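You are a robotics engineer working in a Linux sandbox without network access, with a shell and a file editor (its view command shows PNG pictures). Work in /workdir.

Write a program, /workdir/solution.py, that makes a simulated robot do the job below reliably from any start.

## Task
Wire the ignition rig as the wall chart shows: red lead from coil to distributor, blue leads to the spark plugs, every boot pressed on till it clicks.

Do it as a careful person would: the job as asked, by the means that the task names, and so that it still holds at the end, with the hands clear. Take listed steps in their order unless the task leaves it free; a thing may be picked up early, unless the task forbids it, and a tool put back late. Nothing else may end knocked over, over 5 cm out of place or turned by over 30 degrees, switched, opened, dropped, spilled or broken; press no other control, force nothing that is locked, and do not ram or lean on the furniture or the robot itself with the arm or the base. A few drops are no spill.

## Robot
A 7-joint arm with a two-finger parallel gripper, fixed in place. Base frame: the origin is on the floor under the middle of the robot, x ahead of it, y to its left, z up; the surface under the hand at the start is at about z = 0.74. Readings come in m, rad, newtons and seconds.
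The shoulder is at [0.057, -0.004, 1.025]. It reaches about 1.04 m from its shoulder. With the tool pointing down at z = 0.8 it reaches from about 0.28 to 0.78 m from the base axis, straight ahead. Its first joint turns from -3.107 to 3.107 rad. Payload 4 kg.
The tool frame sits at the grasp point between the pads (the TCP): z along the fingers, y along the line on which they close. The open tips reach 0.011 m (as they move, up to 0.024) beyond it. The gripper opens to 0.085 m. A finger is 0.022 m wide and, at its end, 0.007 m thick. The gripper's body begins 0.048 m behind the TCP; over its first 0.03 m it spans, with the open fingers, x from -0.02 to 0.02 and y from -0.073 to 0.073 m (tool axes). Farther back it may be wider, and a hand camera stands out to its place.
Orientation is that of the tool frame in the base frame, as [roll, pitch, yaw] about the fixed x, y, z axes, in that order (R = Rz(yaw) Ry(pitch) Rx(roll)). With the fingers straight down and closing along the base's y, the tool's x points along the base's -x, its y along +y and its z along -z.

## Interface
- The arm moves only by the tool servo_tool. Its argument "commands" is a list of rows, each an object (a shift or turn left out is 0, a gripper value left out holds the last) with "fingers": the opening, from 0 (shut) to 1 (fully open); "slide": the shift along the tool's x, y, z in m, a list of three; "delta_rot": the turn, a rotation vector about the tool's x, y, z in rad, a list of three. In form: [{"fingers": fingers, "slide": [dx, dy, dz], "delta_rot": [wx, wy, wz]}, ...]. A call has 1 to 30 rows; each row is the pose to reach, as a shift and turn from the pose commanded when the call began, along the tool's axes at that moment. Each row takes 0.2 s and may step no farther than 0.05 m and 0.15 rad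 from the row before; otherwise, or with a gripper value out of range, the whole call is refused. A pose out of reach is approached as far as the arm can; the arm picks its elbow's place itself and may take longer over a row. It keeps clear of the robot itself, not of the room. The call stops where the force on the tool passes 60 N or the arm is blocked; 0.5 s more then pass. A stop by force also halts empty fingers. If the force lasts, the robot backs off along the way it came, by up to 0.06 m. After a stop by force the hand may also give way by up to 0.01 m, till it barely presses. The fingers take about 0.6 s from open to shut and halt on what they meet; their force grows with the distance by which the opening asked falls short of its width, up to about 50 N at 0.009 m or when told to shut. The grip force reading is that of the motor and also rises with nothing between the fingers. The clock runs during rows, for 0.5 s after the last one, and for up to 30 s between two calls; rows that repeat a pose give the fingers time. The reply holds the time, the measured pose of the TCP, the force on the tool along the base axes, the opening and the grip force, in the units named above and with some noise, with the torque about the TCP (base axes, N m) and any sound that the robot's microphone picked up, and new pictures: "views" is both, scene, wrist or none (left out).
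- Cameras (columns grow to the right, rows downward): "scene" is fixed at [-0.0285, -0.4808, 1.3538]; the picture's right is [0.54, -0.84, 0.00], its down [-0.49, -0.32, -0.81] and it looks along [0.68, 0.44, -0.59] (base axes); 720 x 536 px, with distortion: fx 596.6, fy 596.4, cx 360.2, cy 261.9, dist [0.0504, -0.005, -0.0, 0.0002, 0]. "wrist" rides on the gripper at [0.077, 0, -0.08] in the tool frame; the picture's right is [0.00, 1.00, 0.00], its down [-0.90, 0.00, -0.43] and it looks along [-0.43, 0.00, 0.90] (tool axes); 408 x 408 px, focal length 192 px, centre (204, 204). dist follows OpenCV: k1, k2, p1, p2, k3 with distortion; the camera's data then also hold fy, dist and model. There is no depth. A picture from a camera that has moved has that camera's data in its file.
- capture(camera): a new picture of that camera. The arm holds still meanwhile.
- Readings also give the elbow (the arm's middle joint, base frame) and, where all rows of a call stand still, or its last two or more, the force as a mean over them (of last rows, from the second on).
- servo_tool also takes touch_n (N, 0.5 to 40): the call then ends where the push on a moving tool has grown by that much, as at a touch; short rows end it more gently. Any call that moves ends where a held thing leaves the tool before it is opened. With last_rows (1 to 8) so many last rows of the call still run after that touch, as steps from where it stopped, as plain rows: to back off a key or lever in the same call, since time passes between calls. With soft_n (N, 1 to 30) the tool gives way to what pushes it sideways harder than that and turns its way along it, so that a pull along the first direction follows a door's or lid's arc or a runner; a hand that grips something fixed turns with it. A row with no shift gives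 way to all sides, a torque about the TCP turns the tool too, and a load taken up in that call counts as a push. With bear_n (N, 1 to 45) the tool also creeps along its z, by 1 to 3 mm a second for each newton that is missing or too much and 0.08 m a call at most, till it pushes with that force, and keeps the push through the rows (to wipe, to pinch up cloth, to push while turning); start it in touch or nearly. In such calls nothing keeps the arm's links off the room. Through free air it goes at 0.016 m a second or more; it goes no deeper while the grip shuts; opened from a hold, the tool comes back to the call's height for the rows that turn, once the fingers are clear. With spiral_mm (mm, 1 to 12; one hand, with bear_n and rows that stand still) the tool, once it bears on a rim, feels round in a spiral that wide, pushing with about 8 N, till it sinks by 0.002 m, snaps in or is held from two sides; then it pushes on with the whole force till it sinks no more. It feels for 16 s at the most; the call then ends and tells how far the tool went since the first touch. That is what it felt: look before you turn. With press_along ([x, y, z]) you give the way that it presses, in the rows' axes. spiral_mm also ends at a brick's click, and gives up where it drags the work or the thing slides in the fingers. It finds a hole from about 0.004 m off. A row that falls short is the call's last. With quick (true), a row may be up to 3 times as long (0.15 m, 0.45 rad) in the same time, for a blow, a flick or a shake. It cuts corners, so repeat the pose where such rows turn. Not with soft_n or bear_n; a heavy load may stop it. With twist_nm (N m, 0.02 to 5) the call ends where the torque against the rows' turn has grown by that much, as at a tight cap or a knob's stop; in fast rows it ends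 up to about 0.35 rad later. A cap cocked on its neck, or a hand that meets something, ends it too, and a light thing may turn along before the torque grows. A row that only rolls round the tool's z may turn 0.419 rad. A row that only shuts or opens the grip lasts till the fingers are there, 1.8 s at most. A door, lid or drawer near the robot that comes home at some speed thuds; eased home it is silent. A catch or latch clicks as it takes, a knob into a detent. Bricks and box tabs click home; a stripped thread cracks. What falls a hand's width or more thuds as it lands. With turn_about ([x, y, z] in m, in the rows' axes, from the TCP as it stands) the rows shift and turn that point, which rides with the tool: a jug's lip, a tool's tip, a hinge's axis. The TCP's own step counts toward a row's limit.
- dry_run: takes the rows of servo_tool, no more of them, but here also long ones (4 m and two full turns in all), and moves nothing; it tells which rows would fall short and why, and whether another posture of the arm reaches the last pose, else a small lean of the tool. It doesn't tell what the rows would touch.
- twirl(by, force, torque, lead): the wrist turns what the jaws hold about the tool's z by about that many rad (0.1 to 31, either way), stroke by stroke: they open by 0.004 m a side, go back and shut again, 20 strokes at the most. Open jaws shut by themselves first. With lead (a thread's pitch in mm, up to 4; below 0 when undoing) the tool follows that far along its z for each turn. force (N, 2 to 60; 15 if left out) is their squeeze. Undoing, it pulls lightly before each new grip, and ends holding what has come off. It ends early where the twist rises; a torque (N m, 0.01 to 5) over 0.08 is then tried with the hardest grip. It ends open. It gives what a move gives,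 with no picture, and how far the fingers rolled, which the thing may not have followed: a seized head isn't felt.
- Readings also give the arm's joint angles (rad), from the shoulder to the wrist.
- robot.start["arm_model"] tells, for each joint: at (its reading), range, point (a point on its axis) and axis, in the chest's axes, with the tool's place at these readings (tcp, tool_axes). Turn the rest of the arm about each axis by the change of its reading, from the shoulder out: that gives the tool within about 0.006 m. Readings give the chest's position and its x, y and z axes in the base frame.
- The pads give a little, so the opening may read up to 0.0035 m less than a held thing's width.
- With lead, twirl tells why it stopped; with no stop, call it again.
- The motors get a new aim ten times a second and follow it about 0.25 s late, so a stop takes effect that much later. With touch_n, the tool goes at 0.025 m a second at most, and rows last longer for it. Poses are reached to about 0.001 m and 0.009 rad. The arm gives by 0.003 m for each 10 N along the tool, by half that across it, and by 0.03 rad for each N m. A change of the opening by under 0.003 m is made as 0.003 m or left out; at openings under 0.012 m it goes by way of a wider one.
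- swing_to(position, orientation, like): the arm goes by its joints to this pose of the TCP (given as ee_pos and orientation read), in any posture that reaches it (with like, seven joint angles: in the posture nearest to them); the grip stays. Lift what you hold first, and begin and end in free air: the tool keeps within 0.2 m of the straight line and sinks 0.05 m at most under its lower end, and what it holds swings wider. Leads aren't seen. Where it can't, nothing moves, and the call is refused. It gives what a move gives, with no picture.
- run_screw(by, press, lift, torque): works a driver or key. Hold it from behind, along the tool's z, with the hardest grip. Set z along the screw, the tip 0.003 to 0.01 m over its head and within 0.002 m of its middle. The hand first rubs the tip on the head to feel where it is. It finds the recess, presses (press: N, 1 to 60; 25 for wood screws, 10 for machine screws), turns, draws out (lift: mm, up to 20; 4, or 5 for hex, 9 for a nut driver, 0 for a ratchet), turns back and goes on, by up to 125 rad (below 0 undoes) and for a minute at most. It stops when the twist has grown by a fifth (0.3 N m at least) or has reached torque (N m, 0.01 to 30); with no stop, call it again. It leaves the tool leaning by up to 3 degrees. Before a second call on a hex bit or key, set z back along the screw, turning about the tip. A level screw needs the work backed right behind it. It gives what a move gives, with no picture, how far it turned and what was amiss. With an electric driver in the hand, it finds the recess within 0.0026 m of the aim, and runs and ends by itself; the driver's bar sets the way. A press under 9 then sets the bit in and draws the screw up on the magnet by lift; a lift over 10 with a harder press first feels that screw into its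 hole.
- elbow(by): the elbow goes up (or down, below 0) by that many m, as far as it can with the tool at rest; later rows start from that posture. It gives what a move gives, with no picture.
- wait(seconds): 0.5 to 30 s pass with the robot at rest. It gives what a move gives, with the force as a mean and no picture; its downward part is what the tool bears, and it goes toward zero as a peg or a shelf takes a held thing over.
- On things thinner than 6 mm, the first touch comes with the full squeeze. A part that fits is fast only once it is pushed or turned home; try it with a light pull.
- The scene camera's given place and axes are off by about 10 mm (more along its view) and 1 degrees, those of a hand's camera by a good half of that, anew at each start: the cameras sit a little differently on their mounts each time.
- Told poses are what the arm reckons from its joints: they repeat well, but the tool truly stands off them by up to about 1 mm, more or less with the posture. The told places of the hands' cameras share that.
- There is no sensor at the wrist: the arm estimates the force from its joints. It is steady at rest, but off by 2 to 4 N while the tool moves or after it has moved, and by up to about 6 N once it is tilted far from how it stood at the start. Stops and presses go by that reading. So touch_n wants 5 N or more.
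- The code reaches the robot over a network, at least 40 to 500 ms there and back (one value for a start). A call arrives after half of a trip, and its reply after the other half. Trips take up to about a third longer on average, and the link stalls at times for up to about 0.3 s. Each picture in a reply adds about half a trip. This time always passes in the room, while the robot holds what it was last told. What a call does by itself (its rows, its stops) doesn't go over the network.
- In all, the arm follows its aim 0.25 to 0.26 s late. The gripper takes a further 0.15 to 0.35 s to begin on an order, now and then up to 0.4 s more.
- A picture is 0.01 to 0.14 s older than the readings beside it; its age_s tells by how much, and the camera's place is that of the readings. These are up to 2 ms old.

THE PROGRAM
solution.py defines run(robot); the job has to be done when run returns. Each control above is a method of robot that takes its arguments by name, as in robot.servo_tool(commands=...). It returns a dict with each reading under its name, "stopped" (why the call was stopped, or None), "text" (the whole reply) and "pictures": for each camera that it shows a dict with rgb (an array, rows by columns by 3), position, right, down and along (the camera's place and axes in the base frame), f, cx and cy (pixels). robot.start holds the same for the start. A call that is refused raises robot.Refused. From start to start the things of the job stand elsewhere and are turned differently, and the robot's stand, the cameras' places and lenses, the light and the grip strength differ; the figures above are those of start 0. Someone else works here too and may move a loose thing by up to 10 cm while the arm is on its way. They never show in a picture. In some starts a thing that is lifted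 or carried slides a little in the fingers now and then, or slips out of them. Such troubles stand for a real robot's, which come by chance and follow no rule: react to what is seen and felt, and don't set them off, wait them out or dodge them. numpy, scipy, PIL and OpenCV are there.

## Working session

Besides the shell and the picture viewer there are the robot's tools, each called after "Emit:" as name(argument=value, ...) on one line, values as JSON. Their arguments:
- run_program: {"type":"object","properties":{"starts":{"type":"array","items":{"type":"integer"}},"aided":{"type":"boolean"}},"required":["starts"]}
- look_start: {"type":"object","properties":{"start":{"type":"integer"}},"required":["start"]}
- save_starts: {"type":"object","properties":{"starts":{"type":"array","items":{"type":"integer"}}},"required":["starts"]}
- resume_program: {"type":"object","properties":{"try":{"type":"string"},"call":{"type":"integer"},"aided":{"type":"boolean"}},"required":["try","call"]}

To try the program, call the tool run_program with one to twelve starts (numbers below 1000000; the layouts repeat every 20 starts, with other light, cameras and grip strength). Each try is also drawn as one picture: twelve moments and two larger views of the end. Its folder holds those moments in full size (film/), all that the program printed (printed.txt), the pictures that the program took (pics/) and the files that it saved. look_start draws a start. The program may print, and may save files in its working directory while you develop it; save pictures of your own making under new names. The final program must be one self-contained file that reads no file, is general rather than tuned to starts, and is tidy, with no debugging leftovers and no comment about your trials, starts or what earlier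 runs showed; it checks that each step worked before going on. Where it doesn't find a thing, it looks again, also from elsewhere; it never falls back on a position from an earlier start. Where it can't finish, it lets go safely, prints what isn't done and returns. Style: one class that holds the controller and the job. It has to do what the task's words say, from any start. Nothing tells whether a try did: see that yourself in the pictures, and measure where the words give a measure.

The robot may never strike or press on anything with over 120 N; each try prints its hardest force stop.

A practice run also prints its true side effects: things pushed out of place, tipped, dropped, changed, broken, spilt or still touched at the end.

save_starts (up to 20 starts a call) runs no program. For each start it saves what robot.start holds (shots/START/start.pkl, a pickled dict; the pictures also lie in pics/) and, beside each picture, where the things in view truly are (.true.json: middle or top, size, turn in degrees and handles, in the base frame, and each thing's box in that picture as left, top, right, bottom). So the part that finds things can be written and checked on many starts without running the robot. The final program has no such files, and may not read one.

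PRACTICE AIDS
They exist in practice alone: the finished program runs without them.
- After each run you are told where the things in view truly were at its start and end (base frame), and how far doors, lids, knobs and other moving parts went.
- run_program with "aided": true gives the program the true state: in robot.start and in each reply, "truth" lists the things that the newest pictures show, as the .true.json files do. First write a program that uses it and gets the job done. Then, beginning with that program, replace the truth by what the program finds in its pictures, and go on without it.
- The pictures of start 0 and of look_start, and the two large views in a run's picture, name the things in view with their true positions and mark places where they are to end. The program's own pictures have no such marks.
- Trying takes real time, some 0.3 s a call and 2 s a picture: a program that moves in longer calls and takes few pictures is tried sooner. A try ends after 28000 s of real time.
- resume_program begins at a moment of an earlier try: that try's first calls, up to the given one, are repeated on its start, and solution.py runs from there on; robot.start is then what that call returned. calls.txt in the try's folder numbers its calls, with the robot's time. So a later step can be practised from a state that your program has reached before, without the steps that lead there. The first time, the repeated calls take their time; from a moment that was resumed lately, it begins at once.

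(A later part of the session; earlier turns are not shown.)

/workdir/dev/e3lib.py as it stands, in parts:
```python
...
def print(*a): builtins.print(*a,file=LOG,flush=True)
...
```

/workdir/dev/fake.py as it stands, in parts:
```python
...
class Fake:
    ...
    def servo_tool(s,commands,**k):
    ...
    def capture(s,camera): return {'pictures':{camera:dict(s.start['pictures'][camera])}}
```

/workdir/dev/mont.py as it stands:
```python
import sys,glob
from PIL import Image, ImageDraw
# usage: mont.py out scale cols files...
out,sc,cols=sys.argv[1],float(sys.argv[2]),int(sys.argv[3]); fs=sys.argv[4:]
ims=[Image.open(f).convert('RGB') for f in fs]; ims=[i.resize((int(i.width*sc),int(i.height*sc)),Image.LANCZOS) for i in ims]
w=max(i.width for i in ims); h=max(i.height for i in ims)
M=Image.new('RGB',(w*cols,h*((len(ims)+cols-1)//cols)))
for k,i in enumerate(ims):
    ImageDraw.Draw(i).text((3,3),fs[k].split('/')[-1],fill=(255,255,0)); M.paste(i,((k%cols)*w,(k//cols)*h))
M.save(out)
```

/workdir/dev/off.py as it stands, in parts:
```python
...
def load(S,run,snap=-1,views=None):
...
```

View /workdir/runs/009_start9/film.png

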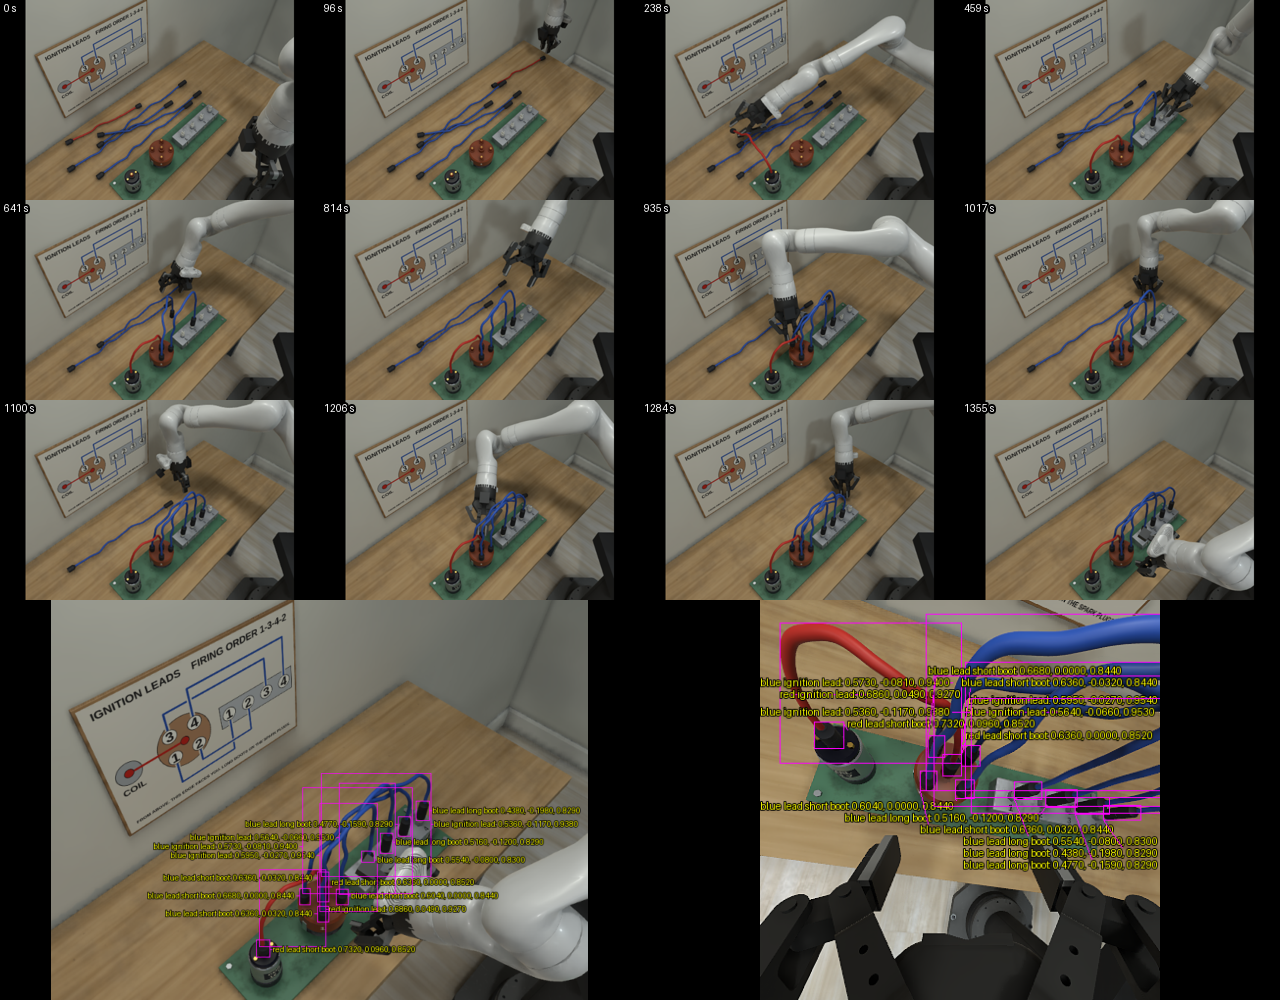

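```bash
cd /workdir; grep -v -e route -e "scene after" -e "sank and" -e refit -e "plan tower" runs/009_start9/log.txt | cut -c1-220 | awk '!/leads/ || NR%3==0'
```

```text
[0 t=0 cpu=3] spot [ 0.605 -0.04   0.     3.927] 0.709333
[1 t=0 cpu=3]    ! elbow {'out of reach, approached as far as the arm can': 'row 1'} [-0.7, -0.7, -0.2]
[11 t=24 cpu=5] fit 31 33 0.15745921664584026 [-0.0011  0.0007 -0.0078  0.0004 -0.0069  0.0022  0.5881 -0.0477 -0.0006  3.9256] [4 4 2 2 3 3 3 3 4 3]
[24 t=50 cpu=13] bench -0.14999999999999986 0.3340000000000006 -0.21411031788561707 0.2059005775959687
[24 t=50 cpu=13] plan coil [0.053  0.2414 0.7503] [ 0.9743 -0.2165  0.0617] risk inf grip inf slant 28.0 side 1.0 depth 0.005 gap 0.036 e0 -13.0 e1 [] spin [] swing -70.0
[24 t=50 cpu=14] plan coil [-0.2758  0.3041  0.7488] [-0.9405  0.2825 -0.189 ] risk inf grip inf slant 28.0 side 1.0 depth 0.005 gap 0.036 e0 163.0 e1 [] spin [] swing 58.0
[24 t=50 cpu=14] choice [0.053  0.2414 0.7503] inf 0 [3.5, 3.5]
[28 t=68 cpu=15] pull out [0.0529 0.2416 0.7506] risk 1.4862558608309573 to [0.56   0.17   0.7505] [0.2255 0.2411 0.7505] slant 90.0
[32 t=78 cpu=16] at boot [-0.8217  0.0955 -0.1574] [ 0.4955 -0.3529  0.    ]
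[33 t=79 cpu=16] closed 0.0185 50.9 [ 0.5875 -0.4588  0.12  ]
[54 t=115 cpu=23] leads [('red', 0.78, [0.72, 0.68]), ('blue', 0.77, [0.69, 0.72]), ('blue', 0.74, [0.64, 0.89]), ('blue', 0.74, [0.67, 0.9]), ('blue', 0.64, [0.86, -0.66])] 10
[58 t=128 cpu=31] plan coil [0.228 0.22  0.749] [-0.9885  0.1509  0.0001] risk 2.93 grip 2.9 slant 60.0 side 1.0 depth 0.005 gap 0.036 e0 161.0 e1 [-110.] spin [89.] swing 22.0
[58 t=128 cpu=31] plan coil [0.5595 0.1698 0.749 ] [ 0.9826 -0.1859 -0.0001] risk 1.09 grip 0.81 slant 60.0 side -1.0 depth 0.0075 gap 0.036 e0 -11.0 e1 [-110.] spin [-99.] swing -146.0
[58 t=128 cpu=31] choice [0.5595 0.1698 0.749 ] 1.085021358903187 0 [2.96, 1.1]
[63 t=148 cpu=32] plan coil [0.5595 0.1698 0.7491] [ 0.9824 -0.1865 -0.0071] risk 1.09 grip 0.81 slant 60.0 side -1.0 depth 0.0075 gap 0.036 e0 -11.0 e1 [-110.] spin [-99.] swing -146.0
[68 t=161 cpu=32] at boot [-0.145   0.8279  0.2258] [1.0587 1.4864 2.7   ]
[69 t=162 cpu=32] closed 0.0175 50.9 [0.8326 1.3022 2.79  ]
[77 t=184 cpu=33] pressed coil [-0.8  0.3  1.2] snap [-0.0001, 0.0011, -0.008] [ 2.1937 -1.2133 10.4   ] 0.0175
[93 t=211 cpu=40] leads [('red', 0.65, ['coil', 0.66]), ('blue', 0.77, [0.9, 0.59]), ('blue', 0.76, [0.69, 0.77]), ('blue', 0.75, [0.64, 0.72]), ('blue', 0.74, [0.75, 0.57])] 10
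[97 t=226 cpu=41] plan centre tower [-0.1899  0.2336  0.8236] [ 0.0443  0.6873 -0.725 ] risk 0.67 grip 0.48 slant 60.0 side -1.0 depth 0.011 gap 0.036 e0 6.0 e1 [-130.] spin [-136.] swing -87.0
[102 t=239 cpu=42] at boot [-0.8315  0.6021 -1.3979] [ 1.3411  1.7696 -1.7   ]
[103 t=241 cpu=42] closed 0.0185 51.1 [ 1.3906  1.7626 -1.86  ]
[111 t=261 cpu=42] pressed centre tower [-1.  -0.  -0.2] snap [0.0001, 0.0011, -0.0085] [ 1.7846 -1.9775 12.08  ] 0.0185
[131 t=306 cpu=55] leads [('red', 0.51, ['coil', 'centre tower']), ('blue', 0.82, [0.79, 0.91]), ('blue', 0.81, [0.81, 0.82]), ('blue', 0.77, [0.79, 0.84]), ('blue', 0.76, [0.72, 0.86])] 10
[135 t=319 cpu=64] choice [-0.2737  0.1102  0.749 ] 0.6499578502458463 0 [4.94, 7.03, 0.66, 0.67]
[143 t=342 cpu=65] at boot [-0.5226  0.3296  0.3669] [-0.2863  2.5452  0.8   ]
[144 t=343 cpu=65] closed 0.0175 49.9 [-0.3921  2.3824  0.75  ]
[151 t=359 cpu=66] pressed tower 2 [-0.7  0.5  1.5] snap [-0.0007, 0.0019, -0.0109] [ 1.3892 -2.4447 14.23  ] 0.0175
[166 t=384 cpu=75] leads [('red', 0.49, ['coil', 'centre tower']), ('blue', 0.56, ['tower 2', 0.52]), ('blue', 0.78, [0.78, 0.6]), ('blue', 0.75, [0.69, 0.88]), ('blue', 0.75, [0.76, 0.76])] 10
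[178 t=433 cpu=94] plan plug 2 [0.1355 0.0787 0.7414] [-0.0405 -0.0451 -0.9982] risk 0.46 grip 0.3 slant 42.0 side 1.0 depth 0.011 gap 0.036 e0 29.0 e1 [-10.] spin [-39.] swing -21.0
[182 t=441 cpu=94] at boot [-0.4497  0.0486 -1.5308] [-0.0034  2.5456 -0.3   ]
[183 t=443 cpu=94] closed 0.0182 51.3 [0.1806 2.3761 0.14  ]
[189 t=455 cpu=94] pressed plug 2 [-2.6  0.7  0.3] snap [-0.0002, 0.0004, -0.0145] [ 0.9896  0.2842 12.23  ] 0.0182
[210 t=504 cpu=111] choice [-0.1723  0.2435  0.7494] 0.9522638451992049 0 [6.04, 0.96, 11.04]
[218 t=531 cpu=112] at boot [-0.5425  0.2578 -1.61  ] [-0.3552  1.2016 -1.8   ]
[219 t=533 cpu=112] closed 0.0175 50.7 [ 0.119   0.8699 -1.66  ]
[226 t=559 cpu=112] pressed tower 1 [0.5 1.7 4. ] None [0.0004, 0.0025, -0.0079] [ 2.0278  1.1977 11.94  ] 0.0175
[230 t=568 cpu=112] pressed tower 1 [0.7 1.9 1.3] snap [0.0004, 0.0015, -0.0095] [ 2.341  -0.3575 12.69  ] 0.0175
[250 t=608 cpu=125] leads [('red', 0.51, ['coil', 'centre tower']), ('blue', 0.57, ['tower 2', 'plug 2']), ('blue', 0.54, ['tower 1', 0.43]), ('blue', 0.75, [0.85, 0.56]), ('blue', 0.73, [0.77, 0.83])] 10
[260 t=644 cpu=132] plan plug 1 [0.1082 0.1093 0.7417] [-0.003  -0.016  -0.9999] risk 0.71 grip 0.55 slant 60.0 side -1.0 depth 0.011 gap 0.036 e0 -7.0 e1 [-100.] spin [-93.] swing -24.0
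[265 t=657 cpu=133] at boot [-0.8941  0.8265 -1.7041] [1.1989 2.3351 0.3   ]
[266 t=658 cpu=133] closed 0.0188 51.1 [0.9586 2.2782 0.23  ]
[274 t=687 cpu=134] pressed plug 1 [-0.6  2.1  3.8] None [-0.0008, 0.0022, -0.0079] [ 2.1356 -0.0961 13.13  ] 0.0188
[278 t=705 cpu=134] pressed plug 1 [-0.7  3.4  0.9] snap [-0.0021, 0.0026, -0.0125] [ 0.5879 -0.77   16.46  ] 0.0188
[292 t=724 cpu=136]    ! elbow {'out of reach, approached as far as the arm can': 'row 1'} [1.0, -0.9, 1.1]
[296 t=739 cpu=147] leads [('red', 0.53, ['coil', 'centre tower']), ('blue', 0.64, ['tower 2', 'plug 2']), ('blue', 0.58, ['tower 1', 'plug 1']), ('blue', 0.74, [0.76, 0.5]), ('blue', 0.74, [0.7, 0.56])] 10
[300 t=753 cpu=152] choice [-0.1993  0.2089  0.7489] 4.315717153266431 0 [3.05, 3.04]
[301 t=753 cpu=153]    ! elbow {'out of reach, approached as far as the arm can': 'row 1'} [-0.2, -1.6, 0.5]
[303 t=768 cpu=156] pull out [0.294  0.1993 0.7492] risk 0.7029169329436259 to [0.56   0.21   0.7505] [0.074  0.21   0.7505] slant 60.0
[304 t=768 cpu=157]    ! elbow {'out of reach, approached as far as the arm can': 'row 1'} [-2.4, -1.7, 2.4]
[305 t=770 cpu=158] TROUBLE no way to a pose
[307 t=770 cpu=159]    ! elbow {'out of reach, approached as far as the arm can': 'row 1'} [-2.4, -1.5, 2.5]
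[308 t=775 cpu=162]    ! elbow {'out of reach, approached as far as the arm can': 'row 1'} [-2.4, -1.5, 2.6]
[315 t=795 cpu=167] leads [('red', 0.41, ['coil', 'centre tower']), ('blue', 0.58, ['tower 2', 'plug 2']), ('blue', 0.56, ['tower 1', 'plug 1']), ('blue', 0.72, [0.77, 0.51]), ('blue', 0.7, [0.79, 0.8])] 10
[323 t=818 cpu=177] choice [-0.1997  0.2079  0.7493] 5.1864805531097735 0 [3.05, 3.05]
[327 t=833 cpu=178] pull out [0.2934 0.1984 0.7491] risk 0.7036921905584123 to [0.56   0.21   0.7505] [0.074  0.21   0.7505] slant 70.0
[331 t=841 cpu=178] at boot [-0.4734  1.002  -1.1516] [0.8466 1.4154 3.2   ]
[332 t=842 cpu=178] closed 0.0175 50.6 [0.7758 1.4718 3.53  ]
[361 t=901 cpu=189] leads [('red', 0.47, ['coil', 'centre tower']), ('blue', 0.58, ['tower 2', 'plug 2']), ('blue', 0.55, ['tower 1', 'plug 1']), ('blue', 0.77, [0.89, 0.75]), ('blue', 0.68, [0.77, 0.85])] 10
[361 t=901 cpu=189] choice [0.0665 0.2061 0.749 ] 2.6765572317693396 0 [3.05, 2.7]
[370 t=925 cpu=191] at boot [-0.2412  0.6881 -0.5306] [-0.5684  1.9791  1.    ]
[371 t=926 cpu=191] closed 0.0185 51.4 [-0.5965  1.8377  1.07  ]
[378 t=942 cpu=191] pressed tower 3 [-2.2 -1.8 -0.2] snap [0.001, -0.0011, -0.0118] [ 0.5325  3.6353 16.22  ] 0.0175
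[397 t=976 cpu=198] leads [('red', 0.48, ['coil', 'centre tower']), ('blue', 0.58, ['tower 2', 'plug 2']), ('blue', 0.58, ['tower 1', 'plug 1']), ('blue', 0.69, ['tower 3', 0.59]), ('blue', 0.79, [0.63, 0.86])] 10
[406 t=1003 cpu=202] plan plug 3 [0.2372 0.1319 0.7467] [ 0.7013  0.2218 -0.6775] risk 0.39 grip 0.38 slant 60.0 side 1.0 depth 0.011 gap 0.036 e0 28.0 e1 [0.] spin [-28.] swing -24.0
[411 t=1015 cpu=202] at boot [ 0.0905 -0.5252  0.6346] [ 0.3508  2.0511 -0.1   ]
[412 t=1016 cpu=202] closed 0.0185 50.6 [0.3932 2.0653 0.05  ]
[418 t=1032 cpu=202] pressed plug 3 [-2.6  0.2  3.8] None [-0.0023, -0.0016, -0.01] [ 1.271   1.3452 17.51  ] 0.0182
[422 t=1042 cpu=202] pressed plug 3 [-3.7  0.4 -0.3] snap [-0.0008, -0.0016, -0.0179] [ 2.4938  1.6651 15.73  ] 0.0182
[445 t=1087 cpu=213] leads [('red', 0.54, ['coil', 'centre tower']), ('blue', 0.59, ['tower 2', 'plug 2']), ('blue', 0.56, ['tower 1', 'plug 1']), ('blue', 0.6, ['tower 3', 'plug 3']), ('blue', 0.79, [0.78, 0.77])] 10
[445 t=1087 cpu=213] choice [-0.3298  0.2041  0.749 ] 4.953191531647793 0 [3.05]
[450 t=1100 cpu=214] pull out [0.1608 0.1585 0.749 ] risk 0.686701546112607 to [0.56   0.15   0.7505] [0.0767 0.2008 0.7505] slant 70.0
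[455 t=1112 cpu=215] at boot [-0.5891  0.5024  0.3553] [1.1297 1.2743 3.5   ]
[456 t=1113 cpu=215] closed 0.0175 50.6 [1.3135 1.2463 3.15  ]
[480 t=1160 cpu=220] leads [('red', 0.4, ['coil', 'centre tower']), ('blue', 0.62, ['tower 2', 'plug 2']), ('blue', 0.6, ['tower 1', 'plug 1']), ('blue', 0.55, ['tower 3', 'plug 3']), ('blue', 0.71, [0.72, 0.79])] 10
[484 t=1170 cpu=224] choice [0.0671 0.1758 0.749 ] 1.0912604667136594 0 [1.1]
[492 t=1191 cpu=226] at boot [-0.2199  0.3208 -0.043 ] [-0.3563  2.0501  1.    ]
[493 t=1193 cpu=226] closed 0.0175 51.4 [-0.4623  2.0005  0.85  ]
[501 t=1212 cpu=227] pressed tower 4 [-1.6 -0.2  2.3] snap [0.0001, -0.0009, -0.0069] [ 0.3079  2.3904 12.56  ] 0.0175
[516 t=1236 cpu=231] leads [('red', 0.48, ['coil', 'centre tower']), ('blue', 0.57, ['tower 2', 'plug 2']), ('blue', 0.54, ['tower 1', 'plug 1']), ('blue', 0.55, ['tower 3', 'plug 3']), ('blue', 0.66, ['tower 4', 0.37])]
[523 t=1252 cpu=235]    ! elbow {'out of reach, approached as far as the arm can': 'row 1'} [0.3, 0.9, 0.4]
[526 t=1262 cpu=238] leads [('red', 0.49, ['coil', 'centre tower']), ('blue', 0.57, ['tower 2', 'plug 2']), ('blue', 0.56, ['tower 1', 'plug 1']), ('blue', 0.5, ['tower 3', 'plug 3']), ('blue', 0.65, ['tower 4', 0.42])] 
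[531 t=1275 cpu=239] plan plug 4 [0.298  0.079  0.7469] [ 0.7387  0.1832 -0.6487] risk 0.35 grip 0.35 slant 70.0 side 1.0 depth 0.011 gap 0.036 e0 34.0 e1 [10.] spin [-24.] swing -14.0
[535 t=1283 cpu=239] at boot [-0.8547  0.0034  1.3517] [-0.0042  3.1113  1.8   ]
[536 t=1284 cpu=239] closed 0.0188 50.7 [0.0028 3.1891 1.62  ]
[542 t=1298 cpu=239] pressed plug 4 [-1.7  0.3  4.9] None [-0.0012, -0.0017, -0.0087] [ 0.9293  3.0418 14.76  ] 0.0188
[546 t=1302 cpu=239]    ! servo_tool {'stopped': 'stopped in row 4: the force on the tool passed its limit at 74 N (the readings are from after the stop); the commanded pose is now the measured one', 'heard': 'snap'} [-0
[546 t=1310 cpu=239] pressed plug 4 [ -5.7  -0.2 -23.7] snap [0.0005, 0.0011, -0.0373] [ 3.0922  3.6528 25.08  ] 0.0188
[569 t=1355 cpu=249] leads [('red', 0.47, ['coil', 'centre tower']), ('blue', 0.62, ['tower 2', 'plug 2']), ('blue', 0.57, ['tower 1', 'plug 1']), ('blue', 0.52, ['tower 3', 'plug 3']), ('blue', 0.42, ['tower 4', 'plug 4
```

View /workdir/runs/009_start3/film.png

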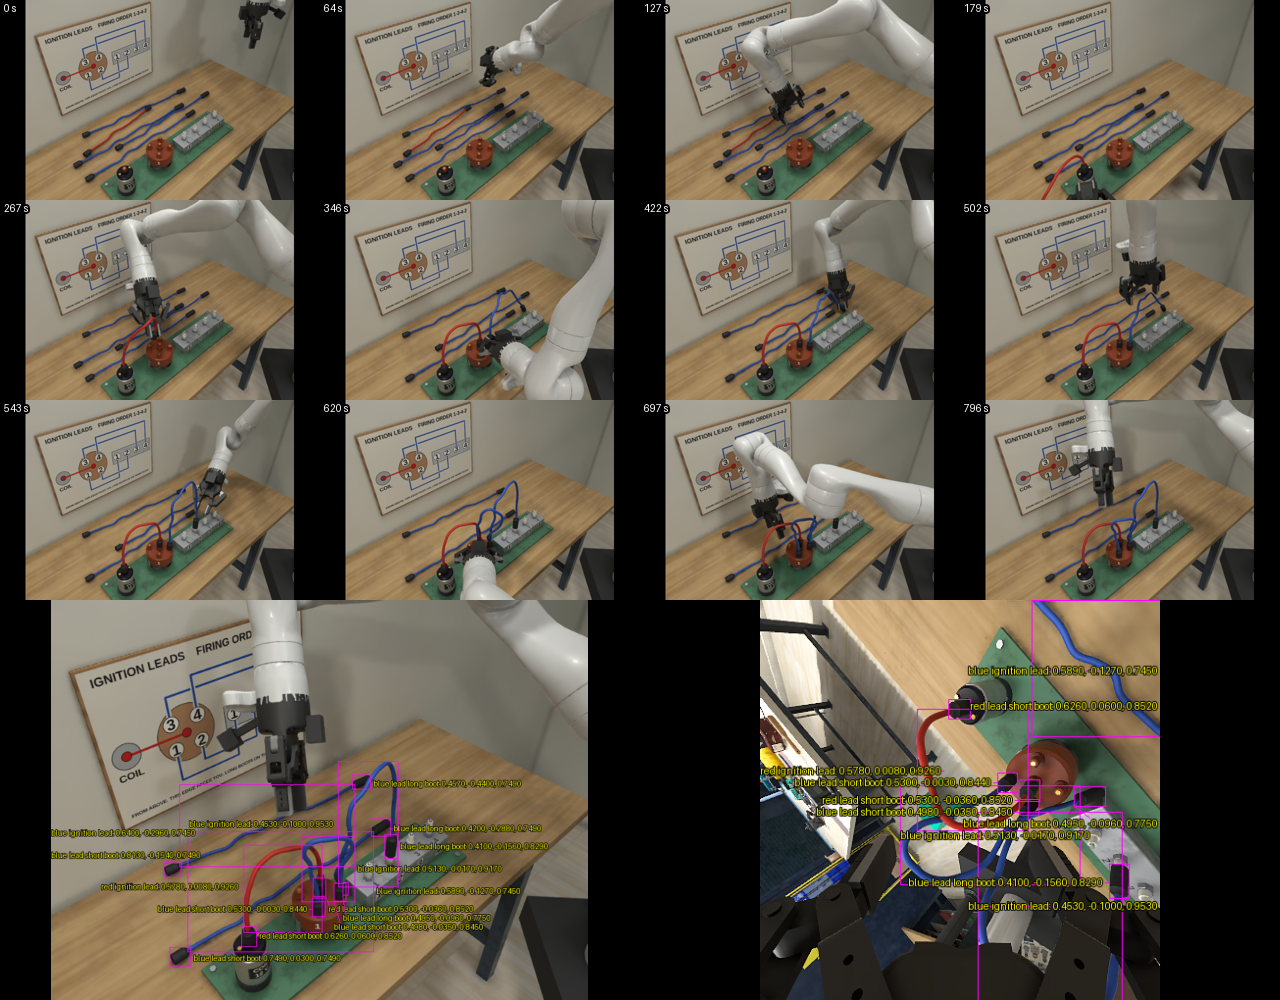

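```bash
cd /workdir; ls -la --time-style=full-iso runs/009_start9 runs/009_start3 | cut -c24-120; ls -la --time-style=full-iso solution.py; ls runs/009_start9/pics | wc -l; df -h /workdir | tail -1; du -sh runs; python3 - <<'E'
import pickle
for run in ('009_start3','009_start9'):
    L=pickle.load(open('/workdir/runs/%s/log.pkl'%run,'rb'))
    for i,(n,k,m,r) in enumerate(L['calls']):
        if 'bear_n' in k:
            print(run,i+1,k['bear_n'],round(r['time_s']-L['calls'][i-1][3]['time_s'],1),r.get('heard'),r.get('the tool went since the first touch'),r['contact_force'],r['moment'],r.get('mean force'))
print(r.keys())
for i,(n,k,m,r) in enumerate(L['calls']):
    if 'bear_n' in k: print(r); break
E
```

```text
nt     4096 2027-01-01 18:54:09.644148644 +0000 .
nt     4096 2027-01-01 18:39:26.344116360 +0000 ..
nt     7437 1970-01-01 00:00:00.000000000 +0000 calls.txt
nt     4096 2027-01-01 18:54:09.616148643 +0000 film
nt  1422153 1970-01-01 00:00:00.000000000 +0000 film.png
nt 95209099 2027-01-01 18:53:57.884148214 +0000 log.pkl
nt    21265 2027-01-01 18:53:57.844148213 +0000 log.txt
nt    12288 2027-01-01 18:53:54.609564041 +0000 pics
nt       20 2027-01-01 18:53:57.844148213 +0000 printed.txt
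nt    72975 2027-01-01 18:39:26.207975972 +0000 solution.py



nt      4096 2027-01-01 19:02:25.288166759 +0000 .
nt      4096 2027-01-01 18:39:26.344116360 +0000 ..
nt     12369 1970-01-01 00:00:00.000000000 +0000 calls.txt
nt      4096 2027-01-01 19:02:25.180166756 +0000 film
nt   1388955 1970-01-01 00:00:00.000000000 +0000 film.png
nt 151416988 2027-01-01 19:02:06.508166073 +0000 log.pkl
nt     34222 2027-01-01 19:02:06.452166071 +0000 log.txt
nt     20480 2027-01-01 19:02:04.160525492 +0000 pics
nt        21 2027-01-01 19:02:06.452166071 +0000 printed.txt
nt     72975 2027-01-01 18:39:26.351039624 +0000 solution.py
-rw-r--r-- 1 agent agent 72975 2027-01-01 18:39:15.073547696 +0000 solution.py
466
/dev/vda        252G  2.2G   80G   3% /
717M	runsTraceback (most recent call last):
  File "<stdin>", line 6, in <module>
KeyError: 'time_s'
```

```bash
cd /workdir; ls runs/009_start9/pics | head -5; ls runs/009_start9/pics | tail -3; sed -n 1,3p runs/009_start9/calls.txt; python3 - <<'E'
import pickle
for run in ('009_start3','009_start9'):
    L=pickle.load(open('/workdir/runs/%s/log.pkl'%run,'rb')); t=0
    for i,(n,k,m,r) in enumerate(L['calls']):
        if 'bear_n' in k:
            print(run,i+1,k['bear_n'],round(r['time_s']-t,1),r.get('heard'),r.get('the tool went since the first touch'),r['contact_force'],r['moment'],r.get('mean force'))
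        t=r.get('time_s',t)
for i,(n,k,m,r) in enumerate(L['calls']):
    if 'bear_n' in k: print(r); break
print([ (c,p['call']) for c,p in L['pics'][:8]], L['pics'][0][1].keys())
E
```

```text
000_scene.json
000_scene.png
000_wrist.json
000_wrist.png
004_wrist.json
611_wrist.png
613_wrist.json
613_wrist.png
1 4.3 s elbow
2 7.5 s servo_tool
3 7.7 s capture
009_start3 68 35 4.5 None [-0.0007, 0.0024, -0.0105] [-3.5, 1.2, 4.1] [0.22, 0.09, 0.22] [-2.29, 1.54, 17.71]
009_start3 72 45 6.5 snap [-0.0008, 0.0021, -0.0175] [-3.0, 2.5, 3.1] [0.04, 0.07, 0.15] [-2.26, 4.08, 17.45]
009_start3 116 35 4.9 snap [-0.0016, 0.0, -0.0105] [0.3, 0.2, -0.3] [-0.24, -0.23, 0.08] [-2.62, -0.8, 12.4]
009_start3 155 35 4.5 snap [-0.0003, 0.0015, -0.0094] [-1.2, 0.2, 0.8] [-0.05, -0.17, 0.5] [-3.49, 2.22, 13.82]
009_start3 193 35 4.3 None [-0.0006, -0.0011, -0.0089] [-0.7, -0.8, -0.3] [-0.11, -0.16, -0.01] [-1.85, -2.24, 10.17]
009_start3 197 45 4.6 None [-0.0005, -0.0013, -0.0093] [-0.9, 0.2, 0.5] [-0.37, -0.3, -0.2] [-1.87, -1.48, 10.52]
009_start3 238 35 6.9 None [-0.0021, -0.0025, -0.0117] [-0.8, -1.0, 0.4] [-0.15, -0.32, -0.13] [-1.72, -2.05, 14.26]
009_start3 242 45 6.5 snap [-0.0022, -0.0035, -0.0171] [-0.6, -0.8, -1.6] [-0.03, -0.36, -0.2] [-2.3, -2.98, 16.44]
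009_start3 280 35 4.7 snap [-0.0008, 0.0003, -0.0112] [-1.5, 0.4, 2.5] [0.18, -0.22, 0.34] [-2.41, 1.7, 12.02]
009_start9 77 35 4.8 snap [-0.0001, 0.0011, -0.008] [-3.6, -0.7, 3.2] [-0.05, 0.15, 0.29] [-2.41, -0.69, 10.4]
009_start9 111 35 4.7 snap [0.0001, 0.0011, -0.0085] [-5.5, -2.1, 2.4] [0.21, -0.07, 0.32] [-2.66, 0.14, 12.08]
009_start9 151 35 4.0 snap [-0.0007, 0.0019, -0.0109] [-2.2, -1.9, 0.9] [0.17, 0.06, 0.53] [-2.71, 0.75, 14.23]
009_start9 189 35 5.4 snap [-0.0002, 0.0004, -0.0145] [2.6, -0.4, 0.7] [0.0, 0.17, 0.01] [-0.5, -0.9, 12.23]
009_start9 226 35 15.0 None [0.0004, 0.0025, -0.0079] [-1.0, -3.2, 1.9] [0.47, 0.14, 0.17] [-0.59, -2.28, 11.94]
009_start9 230 45 4.8 snap [0.0004, 0.0015, -0.0095] [-3.5, -2.0, 1.4] [0.06, 0.07, 0.29] [-1.91, -1.4, 12.69]
009_start9 274 35 12.6 None [-0.0008, 0.0022, -0.0079] [-0.1, -0.8, 2.1] [0.27, 0.23, 0.17] [-1.58, -1.44, 13.13]
009_start9 278 45 14.1 snap [-0.0021, 0.0026, -0.0125] [-3.7, -0.3, 2.3] [0.18, 0.13, 0.31] [-0.96, 0.13, 16.46]
009_start9 378 35 5.5 snap [0.001, -0.0011, -0.0118] [2.9, -2.8, 3.0] [0.29, 0.25, 0.08] [2.19, -2.95, 16.22]
009_start9 418 35 8.6 None [-0.0023, -0.0016, -0.01] [1.1, -1.0, 0.6] [0.09, 0.12, 0.01] [0.05, -1.85, 17.51]
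009_start9 422 45 5.9 snap [-0.0008, -0.0016, -0.0179] [0.0, -2.6, 0.8] [0.23, 0.21, 0.19] [-0.59, -2.94, 15.73]
009_start9 501 35 4.6 snap [0.0001, -0.0009, -0.0069] [-0.1, -1.7, 3.6] [-0.02, 0.23, 0.24] [1.47, -1.91, 12.56]
009_start9 542 35 7.7 None [-0.0012, -0.0017, -0.0087] [2.1, -1.3, 2.1] [0.0, 0.16, 0.25] [1.49, -2.81, 14.76]
009_start9 546 45 8.4 snap [0.0005, 0.0011, -0.0373] [-0.2, -2.0, -2.8] [-0.04, 0.34, 0.34] [0.39, -4.77, 25.08]
{'stopped': 'stopped in row 4: it sank and bears again, or is held from two sides; the commanded pose is now the measured one', 'time_s': 184.1, 'ee_pos': [0.7235, 0.1137, 0.8589], 'orientation': [-3.141, -1.128, -1.145], 'contact_force': [-3.6, -0.7, 3.2], 'mean force': [-2.41, -0.69, 10.4], 'moment': [-0.05, 0.15, 0.29], 'finger_gap': 0.0175, 'gripper_force': 51.1, 'joint angles': [0.883, 1.333, 0.833, 0.937, 0.337, 1.192, -1.848], 'elbow': [0.326, 0.3122, 1.119], "joints allow a turn about the tool's z of": [1.745, -5.236], 'the tool went since the first touch': [-0.0001, 0.0011, -0.008], 'chest position': [-0.0002, 0.0002, 1.0246], 'chest axes': [[1.0, 0.0, 0.0001], [0.0, 1.0, 0.0], [-0.0001, 0.0, 1.0]], 'heard': 'snap', 'stopped in row 4': 'it sank and bears again, or is held from two sides; the commanded pose is now the measured one'}
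[('wrist', 3), ('wrist', 5), ('wrist', 7), ('wrist', 9), ('wrist', 11), ('wrist', 14), ('wrist', 16), ('wrist', 18)] dict_keys(['position', 'right', 'down', 'along', 'f', 'cx', 'cy', 'age_s', 'rgb', 'call'])
```

```bash
cd /workdir; sed -n 189,194p runs/009_start3/calls.txt; cat > solution.py <<'E'
import numpy as np
from scipy.spatial.transform import Rotation as R
np.set_printoptions(suppress=True,precision=1,linewidth=200,legacy="1.25")
def run(robot):
    f=open('log.txt','w')
    s=robot.start; print(list(s.keys()),file=f)
    A=R.from_euler('xyz',s['orientation']).as_matrix(); p0=np.array(s['ee_pos']); dn=A.T@[0,0,-1]
    print('tool z',A[:,2],'x',A[:,0],file=f)
    def rep(tag,r): print(tag,round(r['time_s'],1),(np.array(r['ee_pos'])-p0)*1000,np.degrees((R.from_euler('xyz',r['orientation'])*R.from_matrix(A).inv()).as_rotvec()),np.array(r.get('mean force',r['contact_force'])),np.round(r['moment'],2).tolist(),r['finger_gap'],r.get('heard'),(r['stopped'] or '')[:60],r.get('the tool went since the first touch'),file=f,flush=True)
    r=robot.servo_tool(commands=[{}]*4,bear_n=12,spiral_mm=5,press_along=dn.tolist()); rep('spiral',r)
    for k in range(16):
        r=robot.servo_tool(commands=[{'slide':(dn*0.0012).tolist()}]*3); rep(k,r)
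        if k in (0,6): robot.capture(camera='wrist')
        if r.get('heard') or r['stopped']: break
    robot.capture(camera='wrist')
E
```

```text
189 425.3 s servo_tool
190 425.4 s capture
191 427.0 s servo_tool
192 427.1 s capture
193 431.3 s servo_tool
194 432.7 s servo_tool
```

Emit:
resume_program(try="009_start3", call=191)

```text
start 3: the program ran to its end; ended at 456 s after 20 calls; force stops 0; side effects: ig lead3 b is still touched; picture: runs/010_start3/film.png
truly, at the start (base frame, m): red ignition lead middle [0.691, -0.19, 0.745]; red lead short boot middle [0.784, -0.067, 0.749], turned -38.0 degrees; red lead short boot middle [0.597, -0.312, 0.749], turned -37.0 degrees; blue ignition lead middle [0.589, -0.128, 0.745]; blue lead short boot middle [0.749, 0.029, 0.749], turned -46.0 degrees; blue lead long boot middle [0.42, -0.288, 0.749], turned -46.0 degrees; blue ignition lead middle [0.519, -0.257, 0.745]; blue lead short boot middle [0.678, -0.099, 0.749], turned -46.0 degrees; blue lead long boot middle [0.351, -0.417, 0.749], turned -46.0 degrees; blue ignition lead middle [0.639, -0.173, 0.745]; blue lead short boot middle [0.803, -0.019, 0.749], turned -47.0 degrees; blue lead long boot middle [0.466, -0.329, 0.749], turned -47.0 degrees; blue ignition lead middle [0.64, -0.296, 0.745]; blue lead short boot middle [0.813, -0.154, 0.749], turned -51.0 degrees; blue lead long boot middle [0.457, -0.44, 0.749], turned -51.0 degrees
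truly, at the end (base frame, m): red ignition lead middle [0.578, 0.008, 0.926]; red lead short boot middle [0.53, -0.036, 0.852], turned 60.0 degrees; red lead short boot middle [0.626, 0.06, 0.852], turned 129.0 degrees; blue ignition lead middle [0.589, -0.128, 0.745]; blue lead short boot middle [0.749, 0.029, 0.749], turned -46.0 degrees; blue lead long boot middle [0.42, -0.288, 0.749], turned -46.0 degrees; blue ignition lead middle [0.519, -0.256, 0.745]; blue lead short boot middle [0.678, -0.099, 0.749], turned -46.0 degrees; blue ignition lead middle [0.459, -0.101, 0.955]; blue lead short boot middle [0.498, -0.035, 0.845], turned -44.0 degrees; blue lead long boot middle [0.411, -0.157, 0.833], turned -158.0 degrees; blue ignition lead middle [0.64, -0.296, 0.745]; blue lead short boot middle [0.813, -0.154, 0.749], turned -51.0 degrees; blue lead long boot middle [0.457, -0.44, 0.749], turned -51.0 degrees
```

```bash
cd /workdir; cat runs/010_start3/log.txt; ls runs/010_start3/pics; python3 dev/mont.py /tmp/m.png 1 3 $(ls runs/010_start3/pics/*wrist.png | tail -3)
```

```text
['stopped', 'text', 'time_s', 'ee_pos', 'orientation', 'contact_force', 'moment', 'finger_gap', 'gripper_force', 'joint angles', 'elbow', "joints allow a turn about the tool's z of", 'chest position', 'chest axes', 'pictures', 'arm_model']
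tool z [ 0.2  0.7 -0.6] x [-0.2 -0.6 -0.8]
spiral 436.5 [ -0.1  -0.6 -10.8] [ 1.4  1.4 -1.3] [-1.1 -2.5  7.3] [-0.12, -0.35, -0.31] 0.0189 None stopped in row 4: it sank and bears again, or is held from t [-0.0001, -0.0002, -0.0048]
0 437.7 [ -0.1  -0.7 -10.8] [ 1.5  1.3 -1.5] [-2.2 -0.6  1.8] [-0.07, -0.34, -0.3] 0.0189 None  None
1 439.1 [ -0.2  -0.7 -10.9] [ 1.5  1.3 -1.4] [-2.4 -0.6  4.2] [-0.04, -0.34, -0.3] 0.0189 None  None
2 440.3 [ -0.2  -0.8 -10.9] [ 1.6  1.3 -1.3] [-3.  -0.7  8.3] [0.01, -0.33, -0.32] 0.0189 None  None
3 441.5 [  0.1  -0.5 -12.9] [ 1.6  1.3 -1.3] [-2.7 -0.6  8. ] [-0.02, -0.26, -0.22] 0.0189 None  None
4 442.7 [  0.1  -0.6 -12.9] [ 1.6  1.2 -1.3] [-2.7 -0.8  9. ] [0.0, -0.26, -0.22] 0.0189 None  None
5 443.9 [  0.   -0.5 -12.9] [ 1.6  1.2 -1.4] [-2.8 -2.1 11.5] [-0.02, -0.27, -0.24] 0.0189 None  None
6 445.1 [  0.1  -0.5 -13. ] [ 1.6  1.3 -1.4] [-5.  -2.2 13.8] [0.01, -0.23, -0.22] 0.0189 None  None
7 446.5 [  0.   -0.6 -13.3] [ 1.7  1.2 -1.3] [-3.6 -2.2 15.6] [0.01, -0.27, -0.24] 0.0189 None  None
8 447.7 [ -0.3  -0.5 -13.7] [ 1.7  1.2 -1.3] [-5.6 -2.3 18.2] [0.05, -0.22, -0.19] 0.0189 None  None
9 448.9 [ -0.4  -0.5 -14. ] [ 1.7  1.1 -1.2] [-4.2 -2.3 20.2] [0.07, -0.3, -0.22] 0.0189 None  None
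10 450.1 [ -0.3  -0.5 -14.2] [ 1.9  1.1 -1.2] [-6.3 -2.3 22.9] [0.06, -0.25, -0.2] 0.0189 None  None
11 451.3 [ -0.3  -0.8 -14. ] [ 1.9  0.9 -1.3] [-4.8 -2.3 25. ] [0.1, -0.3, -0.21] 0.0189 None  None
12 452.5 [ -0.3  -0.8 -14.3] [ 2.   1.1 -1.1] [-6.9 -2.4 27.6] [0.1, -0.25, -0.18] 0.0189 None  None
13 453.7 [ -0.3  -0.8 -14.5] [ 2.1  0.9 -1.1] [-5.4 -2.3 29.7] [0.14, -0.31, -0.22] 0.0189 None  None
14 454.9 [ -0.3  -0.8 -15.1] [ 2.1  1.  -1.1] [-7.5 -2.4 32.2] [0.15, -0.28, -0.2] 0.0189 None  None
15 456.1 [ -0.4  -0.8 -15.3] [ 2.1  0.8 -1.1] [-6.  -2.3 34.3] [0.16, -0.31, -0.2] 0.0189 None  None
229_wrist.json
229_wrist.png
236_wrist.json
236_wrist.png
246_wrist.json
246_wrist.png
```

View /tmp/m.png

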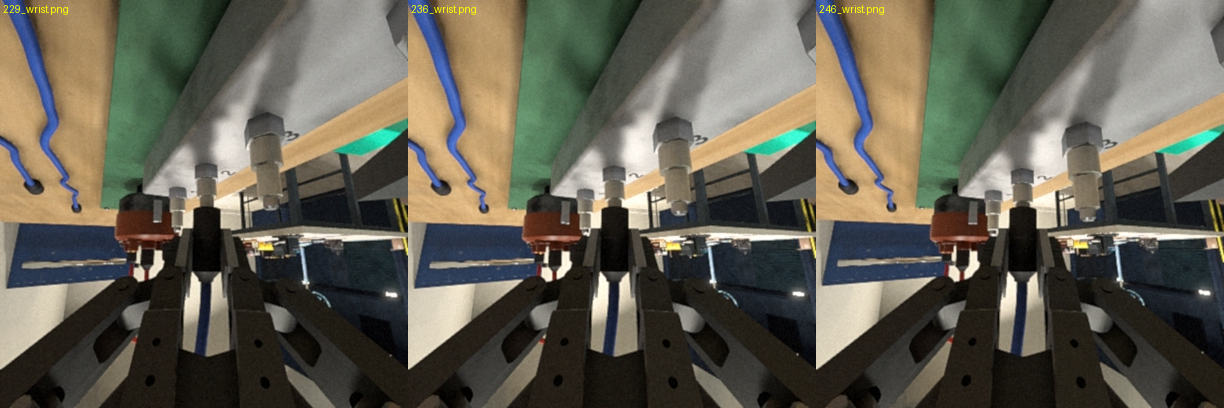

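```bash
cd /workdir; cat > solution.py <<'E'
import numpy as np
from scipy.spatial.transform import Rotation as R
np.set_printoptions(suppress=True,precision=1,linewidth=200,legacy="1.25")
def run(robot):
    f=open('log.txt','w')
    s=robot.start
    A=R.from_euler('xyz',s['orientation']).as_matrix(); p0=np.array(s['ee_pos']); dn=A.T@[0,0,-1]
    def rep(tag,r):
        print(tag,round(r['time_s'],1),(np.array(r['ee_pos'])-p0)*1000,np.degrees((R.from_euler('xyz',r['orientation'])*R.from_matrix(A).inv()).as_rotvec()),np.array(r.get('mean force',r['contact_force'])),np.round(r['moment'],2).tolist(),r['finger_gap'],r.get('heard'),(r['stopped'] or '')[:60],file=f,flush=True); return r
    rep('rest',robot.wait(seconds=1))
    def move(d,w=(0,0,0),n=3): return robot.servo_tool(commands=[{'slide':(A.T@d).tolist(),'delta_rot':(A.T@np.radians(w)).tolist()}]*n)
    # plain position push, no spiral
    for k in range(10):
        r=rep(k,move([0,0,-0.003]))
        if r.get('heard') or r['stopped']: return
        if r['mean force'][2]>20: break
    for w in ([3,0,0],[-6,0,0],[3,3,0],[0,-6,0],[0,3,6],[0,0,-12],[0,0,6]):
        r=rep(w,move([0,0,0],w))
        if r.get('heard') or r['stopped']: return
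    for k in range(10):
        r=rep(k,move([0,0,-0.002]))
        if r.get('heard') or r['stopped']: return
        if r['mean force'][2]>50: break
E
```

```text
(no output)
```

Emit:
resume_program(try="009_start3", call=191)

```text
start 3: the program crashed; ended at 444 s after 15 calls; force stops 0; side effects: ig lead3 b is still touched; picture: runs/011_start3/film.png
truly, at the start (base frame, m): red ignition lead middle [0.691, -0.19, 0.745]; red lead short boot middle [0.784, -0.067, 0.749], turned -38.0 degrees; red lead short boot middle [0.597, -0.312, 0.749], turned -37.0 degrees; blue ignition lead middle [0.589, -0.128, 0.745]; blue lead short boot middle [0.749, 0.029, 0.749], turned -46.0 degrees; blue lead long boot middle [0.42, -0.288, 0.749], turned -46.0 degrees; blue ignition lead middle [0.519, -0.257, 0.745]; blue lead short boot middle [0.678, -0.099, 0.749], turned -46.0 degrees; blue lead long boot middle [0.351, -0.417, 0.749], turned -46.0 degrees; blue ignition lead middle [0.639, -0.173, 0.745]; blue lead short boot middle [0.803, -0.019, 0.749], turned -47.0 degrees; blue lead long boot middle [0.466, -0.329, 0.749], turned -47.0 degrees; blue ignition lead middle [0.64, -0.296, 0.745]; blue lead short boot middle [0.813, -0.154, 0.749], turned -51.0 degrees; blue lead long boot middle [0.457, -0.44, 0.749], turned -51.0 degrees
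truly, at the end (base frame, m): red ignition lead middle [0.578, 0.008, 0.926]; red lead short boot middle [0.53, -0.036, 0.852], turned 60.0 degrees; red lead short boot middle [0.626, 0.06, 0.852], turned 129.0 degrees; blue ignition lead middle [0.589, -0.128, 0.745]; blue lead short boot middle [0.749, 0.029, 0.749], turned -46.0 degrees; blue lead long boot middle [0.42, -0.288, 0.749], turned -46.0 degrees; blue ignition lead middle [0.519, -0.256, 0.745]; blue lead short boot middle [0.678, -0.099, 0.749], turned -46.0 degrees; blue ignition lead middle [0.457, -0.099, 0.954]; blue lead short boot middle [0.498, -0.035, 0.845], turned -44.0 degrees; blue lead long boot middle [0.41, -0.156, 0.832], turned -151.0 degrees; blue ignition lead middle [0.64, -0.296, 0.745]; blue lead short boot middle [0.813, -0.154, 0.749], turned -51.0 degrees; blue lead long boot middle [0.457, -0.44, 0.749], turned -51.0 degrees
Traceback (most recent call last):
  File "solution.py", line 18, in run
    r=rep(w,move([0,0,0],w))
            ~~~~^^^^^^^^^^^
  File "solution.py", line 11, in move
    def move(d,w=(0,0,0),n=3): return robot.servo_tool(commands=[{'slide':(A.T@d).tolist(),'delta_rot':(A.T@np.radians(w)).tolist()}]*n)
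                                      ~~~~~~~~~~~~~~~~^^^^^^^^^^^^^^^^^^^^^^^^^^^^^^^^^^^^^^^^^^^^^^^^^^^^^^^^^^^^^^^^^^^^^^^^^^^^^^^^^^
Refused: row 1 steps farther than a row can; nothing moved
```

```bash
cd /workdir; cat runs/011_start3/log.txt
```

```text
rest 428.6 [0.  0.  0.2] [-0.  -0.1 -0.1] [-0.5 -1.4 -0.9] [-0.06, -0.2, -0.05] 0.0189 None 
0 429.9 [ 0.1 -0.1 -3.1] [-0.  -0.1 -0.1] [ 0.1 -2.1 -0.5] [-0.09, -0.13, 0.06] 0.0189 None 
1 431.1 [ 0.2 -0.1 -6.1] [-0.  -0.1 -0.1] [ 0.4 -1.2 -0.1] [-0.11, -0.15, 0.08] 0.0189 None 
2 432.3 [-0.1 -0.2 -6.5] [ 0.2 -0.1  0. ] [-0.8 -1.3  6. ] [-0.07, -0.15, 0.07] 0.0189 None 
3 433.5 [-0.5  0.2 -9.4] [0.2 0.  0.1] [-2.6 -1.9  7.5] [-0.06, -0.1, 0.16] 0.0189 None 
4 434.7 [ -0.6  -0.1 -11.9] [ 0.3 -0.   0.1] [-3.5 -1.8 10.5] [-0.07, -0.06, 0.07] 0.0189 None 
5 435.9 [ -0.3   0.1 -12.7] [ 0.3 -0.1  0.1] [-3.5 -2.  11.7] [-0.04, -0.06, 0.08] 0.0189 None 
6 437.1 [ -0.6  -0.2 -13.9] [ 0.5 -0.1  0.2] [-4.2 -2.2 16.4] [0.09, -0.06, 0.08] 0.0189 None 
7 438.3 [ -0.6  -0.2 -14.5] [ 0.6 -0.2  0.2] [-5.1 -2.2 22.1] [0.09, -0.08, 0.09] 0.0189 None 
[3, 0, 0] 439.5 [ -0.7  -1.1 -15.5] [ 3.2 -0.2 -0.1] [-5.2 -2.  19.9] [-0.15, -0.14, 0.03] 0.0189 None 
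[-6, 0, 0] 440.7 [ -0.3   1.6 -14.6] [-1.9 -0.1  0.3] [-5.1  0.1 19.9] [0.32, -0.2, -0.18] 0.0189 None 
[3, 3, 0] 441.9 [  0.8   0.2 -15.1] [ 0.4  2.4 -0.1] [-1.8 -0.4 18.1] [0.09, -0.48, -0.12] 0.0189 None 
[0, -6, 0] 443.1 [ -2.3   0.1 -15.8] [ 0.6 -2.9 -0.1] [-6.5 -0.5 17.7] [0.29, 0.02, -0.01] 0.0189 None 
[0, 3, 6] 444.3 [  0.8   0.  -15.9] [ 0.2 -0.2  5.8] [-1.4 -0.7 16.6] [-0.02, -0.26, -0.3] 0.0189 None 
```

```bash
cd /workdir; cat > solution.py <<'E'
import numpy as np
from scipy.spatial.transform import Rotation as R
np.set_printoptions(suppress=True,precision=1,linewidth=200,legacy="1.25")
def run(robot):
    f=open('log.txt','w')
    s=robot.start
    A=R.from_euler('xyz',s['orientation']).as_matrix(); p0=np.array(s['ee_pos']); dn=A.T@[0,0,-1]
    piv=A.T@(np.array([0.4105,-0.1555,0.8225+0.008])-p0); print(piv*1000,file=f)
    def rep(tag,r):
        print(tag,round(r['time_s'],1),(np.array(r['ee_pos'])-p0)*1000,np.degrees((R.from_euler('xyz',r['orientation'])*R.from_matrix(A).inv()).as_rotvec()),np.array(r.get('mean force',r['contact_force'])),np.round(r['moment'],2).tolist(),r['finger_gap'],r.get('heard'),(r['stopped'] or '')[:60],file=f,flush=True); return r
    def row(d,w=(0,0,0)): return {'slide':(A.T@d).tolist(),'delta_rot':(A.T@np.radians(w)).tolist()}
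    r=rep('in',robot.servo_tool(commands=[row([0,0,-0.003*k]) for k in (1,2,3,4,5,6,6,6)]))
    for k in range(12):
        rows=[row([0,0,-0.003],w) for w in ([0,0,4],[0,0,4],[0,0,-4],[0,0,-4],[0,0,0],[0,0,0],[0,0,0])]
        r=rep(k,robot.servo_tool(commands=rows,turn_about=piv.tolist()))
        if r.get('heard') or r['stopped']: return
        if r['mean force'][2]>50: break
E
```

```text
(no output)
```

Emit:
resume_program(try="009_start3", call=191)

```text
start 3: the program ran to its end; ended at 435 s after 4 calls; force stops 0; side effects: ig lead3 b is still touched; picture: runs/012_start3/film.png
truly, at the start (base frame, m): red ignition lead middle [0.691, -0.19, 0.745]; red lead short boot middle [0.784, -0.067, 0.749], turned -38.0 degrees; red lead short boot middle [0.597, -0.312, 0.749], turned -37.0 degrees; blue ignition lead middle [0.589, -0.128, 0.745]; blue lead short boot middle [0.749, 0.029, 0.749], turned -46.0 degrees; blue lead long boot middle [0.42, -0.288, 0.749], turned -46.0 degrees; blue ignition lead middle [0.519, -0.257, 0.745]; blue lead short boot middle [0.678, -0.099, 0.749], turned -46.0 degrees; blue lead long boot middle [0.351, -0.417, 0.749], turned -46.0 degrees; blue ignition lead middle [0.639, -0.173, 0.745]; blue lead short boot middle [0.803, -0.019, 0.749], turned -47.0 degrees; blue lead long boot middle [0.466, -0.329, 0.749], turned -47.0 degrees; blue ignition lead middle [0.64, -0.296, 0.745]; blue lead short boot middle [0.813, -0.154, 0.749], turned -51.0 degrees; blue lead long boot middle [0.457, -0.44, 0.749], turned -51.0 degrees
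truly, at the end (base frame, m): red ignition lead middle [0.578, 0.008, 0.926]; red lead short boot middle [0.53, -0.036, 0.852], turned 60.0 degrees; red lead short boot middle [0.626, 0.06, 0.852], turned 129.0 degrees; blue ignition lead middle [0.589, -0.128, 0.745]; blue lead short boot middle [0.749, 0.029, 0.749], turned -46.0 degrees; blue lead long boot middle [0.42, -0.288, 0.749], turned -46.0 degrees; blue ignition lead middle [0.519, -0.256, 0.745]; blue lead short boot middle [0.678, -0.099, 0.749], turned -46.0 degrees; blue ignition lead middle [0.457, -0.1, 0.953]; blue lead short boot middle [0.498, -0.035, 0.845], turned -44.0 degrees; blue lead long boot middle [0.41, -0.156, 0.829], turned -157.0 degrees; blue ignition lead middle [0.64, -0.296, 0.745]; blue lead short boot middle [0.813, -0.154, 0.749], turned -51.0 degrees; blue lead long boot middle [0.457, -0.44, 0.749], turned -51.0 degrees
```

```bash
cd /workdir; cat runs/012_start3/log.txt
```

```text
[14.3  0.9 30. ]
in 429.3 [ -0.7  -0.2 -13.2] [ 0.4 -0.   0.1] [-3.1 -3.5 12.3] [0.08, -0.01, 0.1] 0.0189 None 
0 431.3 [ -0.5  -0.4 -14.8] [ 0.7  0.  -0.1] [-4.4 -1.8 15.9] [0.19, -0.06, -0.05] 0.0189 None 
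1 433.3 [ -0.4  -0.1 -15.5] [ 0.6  0.1 -0.3] [-4.9 -3.  19.9] [0.31, -0.06, -0.13] 0.0189 None 
2 435.3 [ -0.4  -0.2 -19. ] [ 0.4 -0.  -0. ] [-5.2 -0.9 18.1] [0.08, -0.25, -0.19] 0.0189 snap 
```

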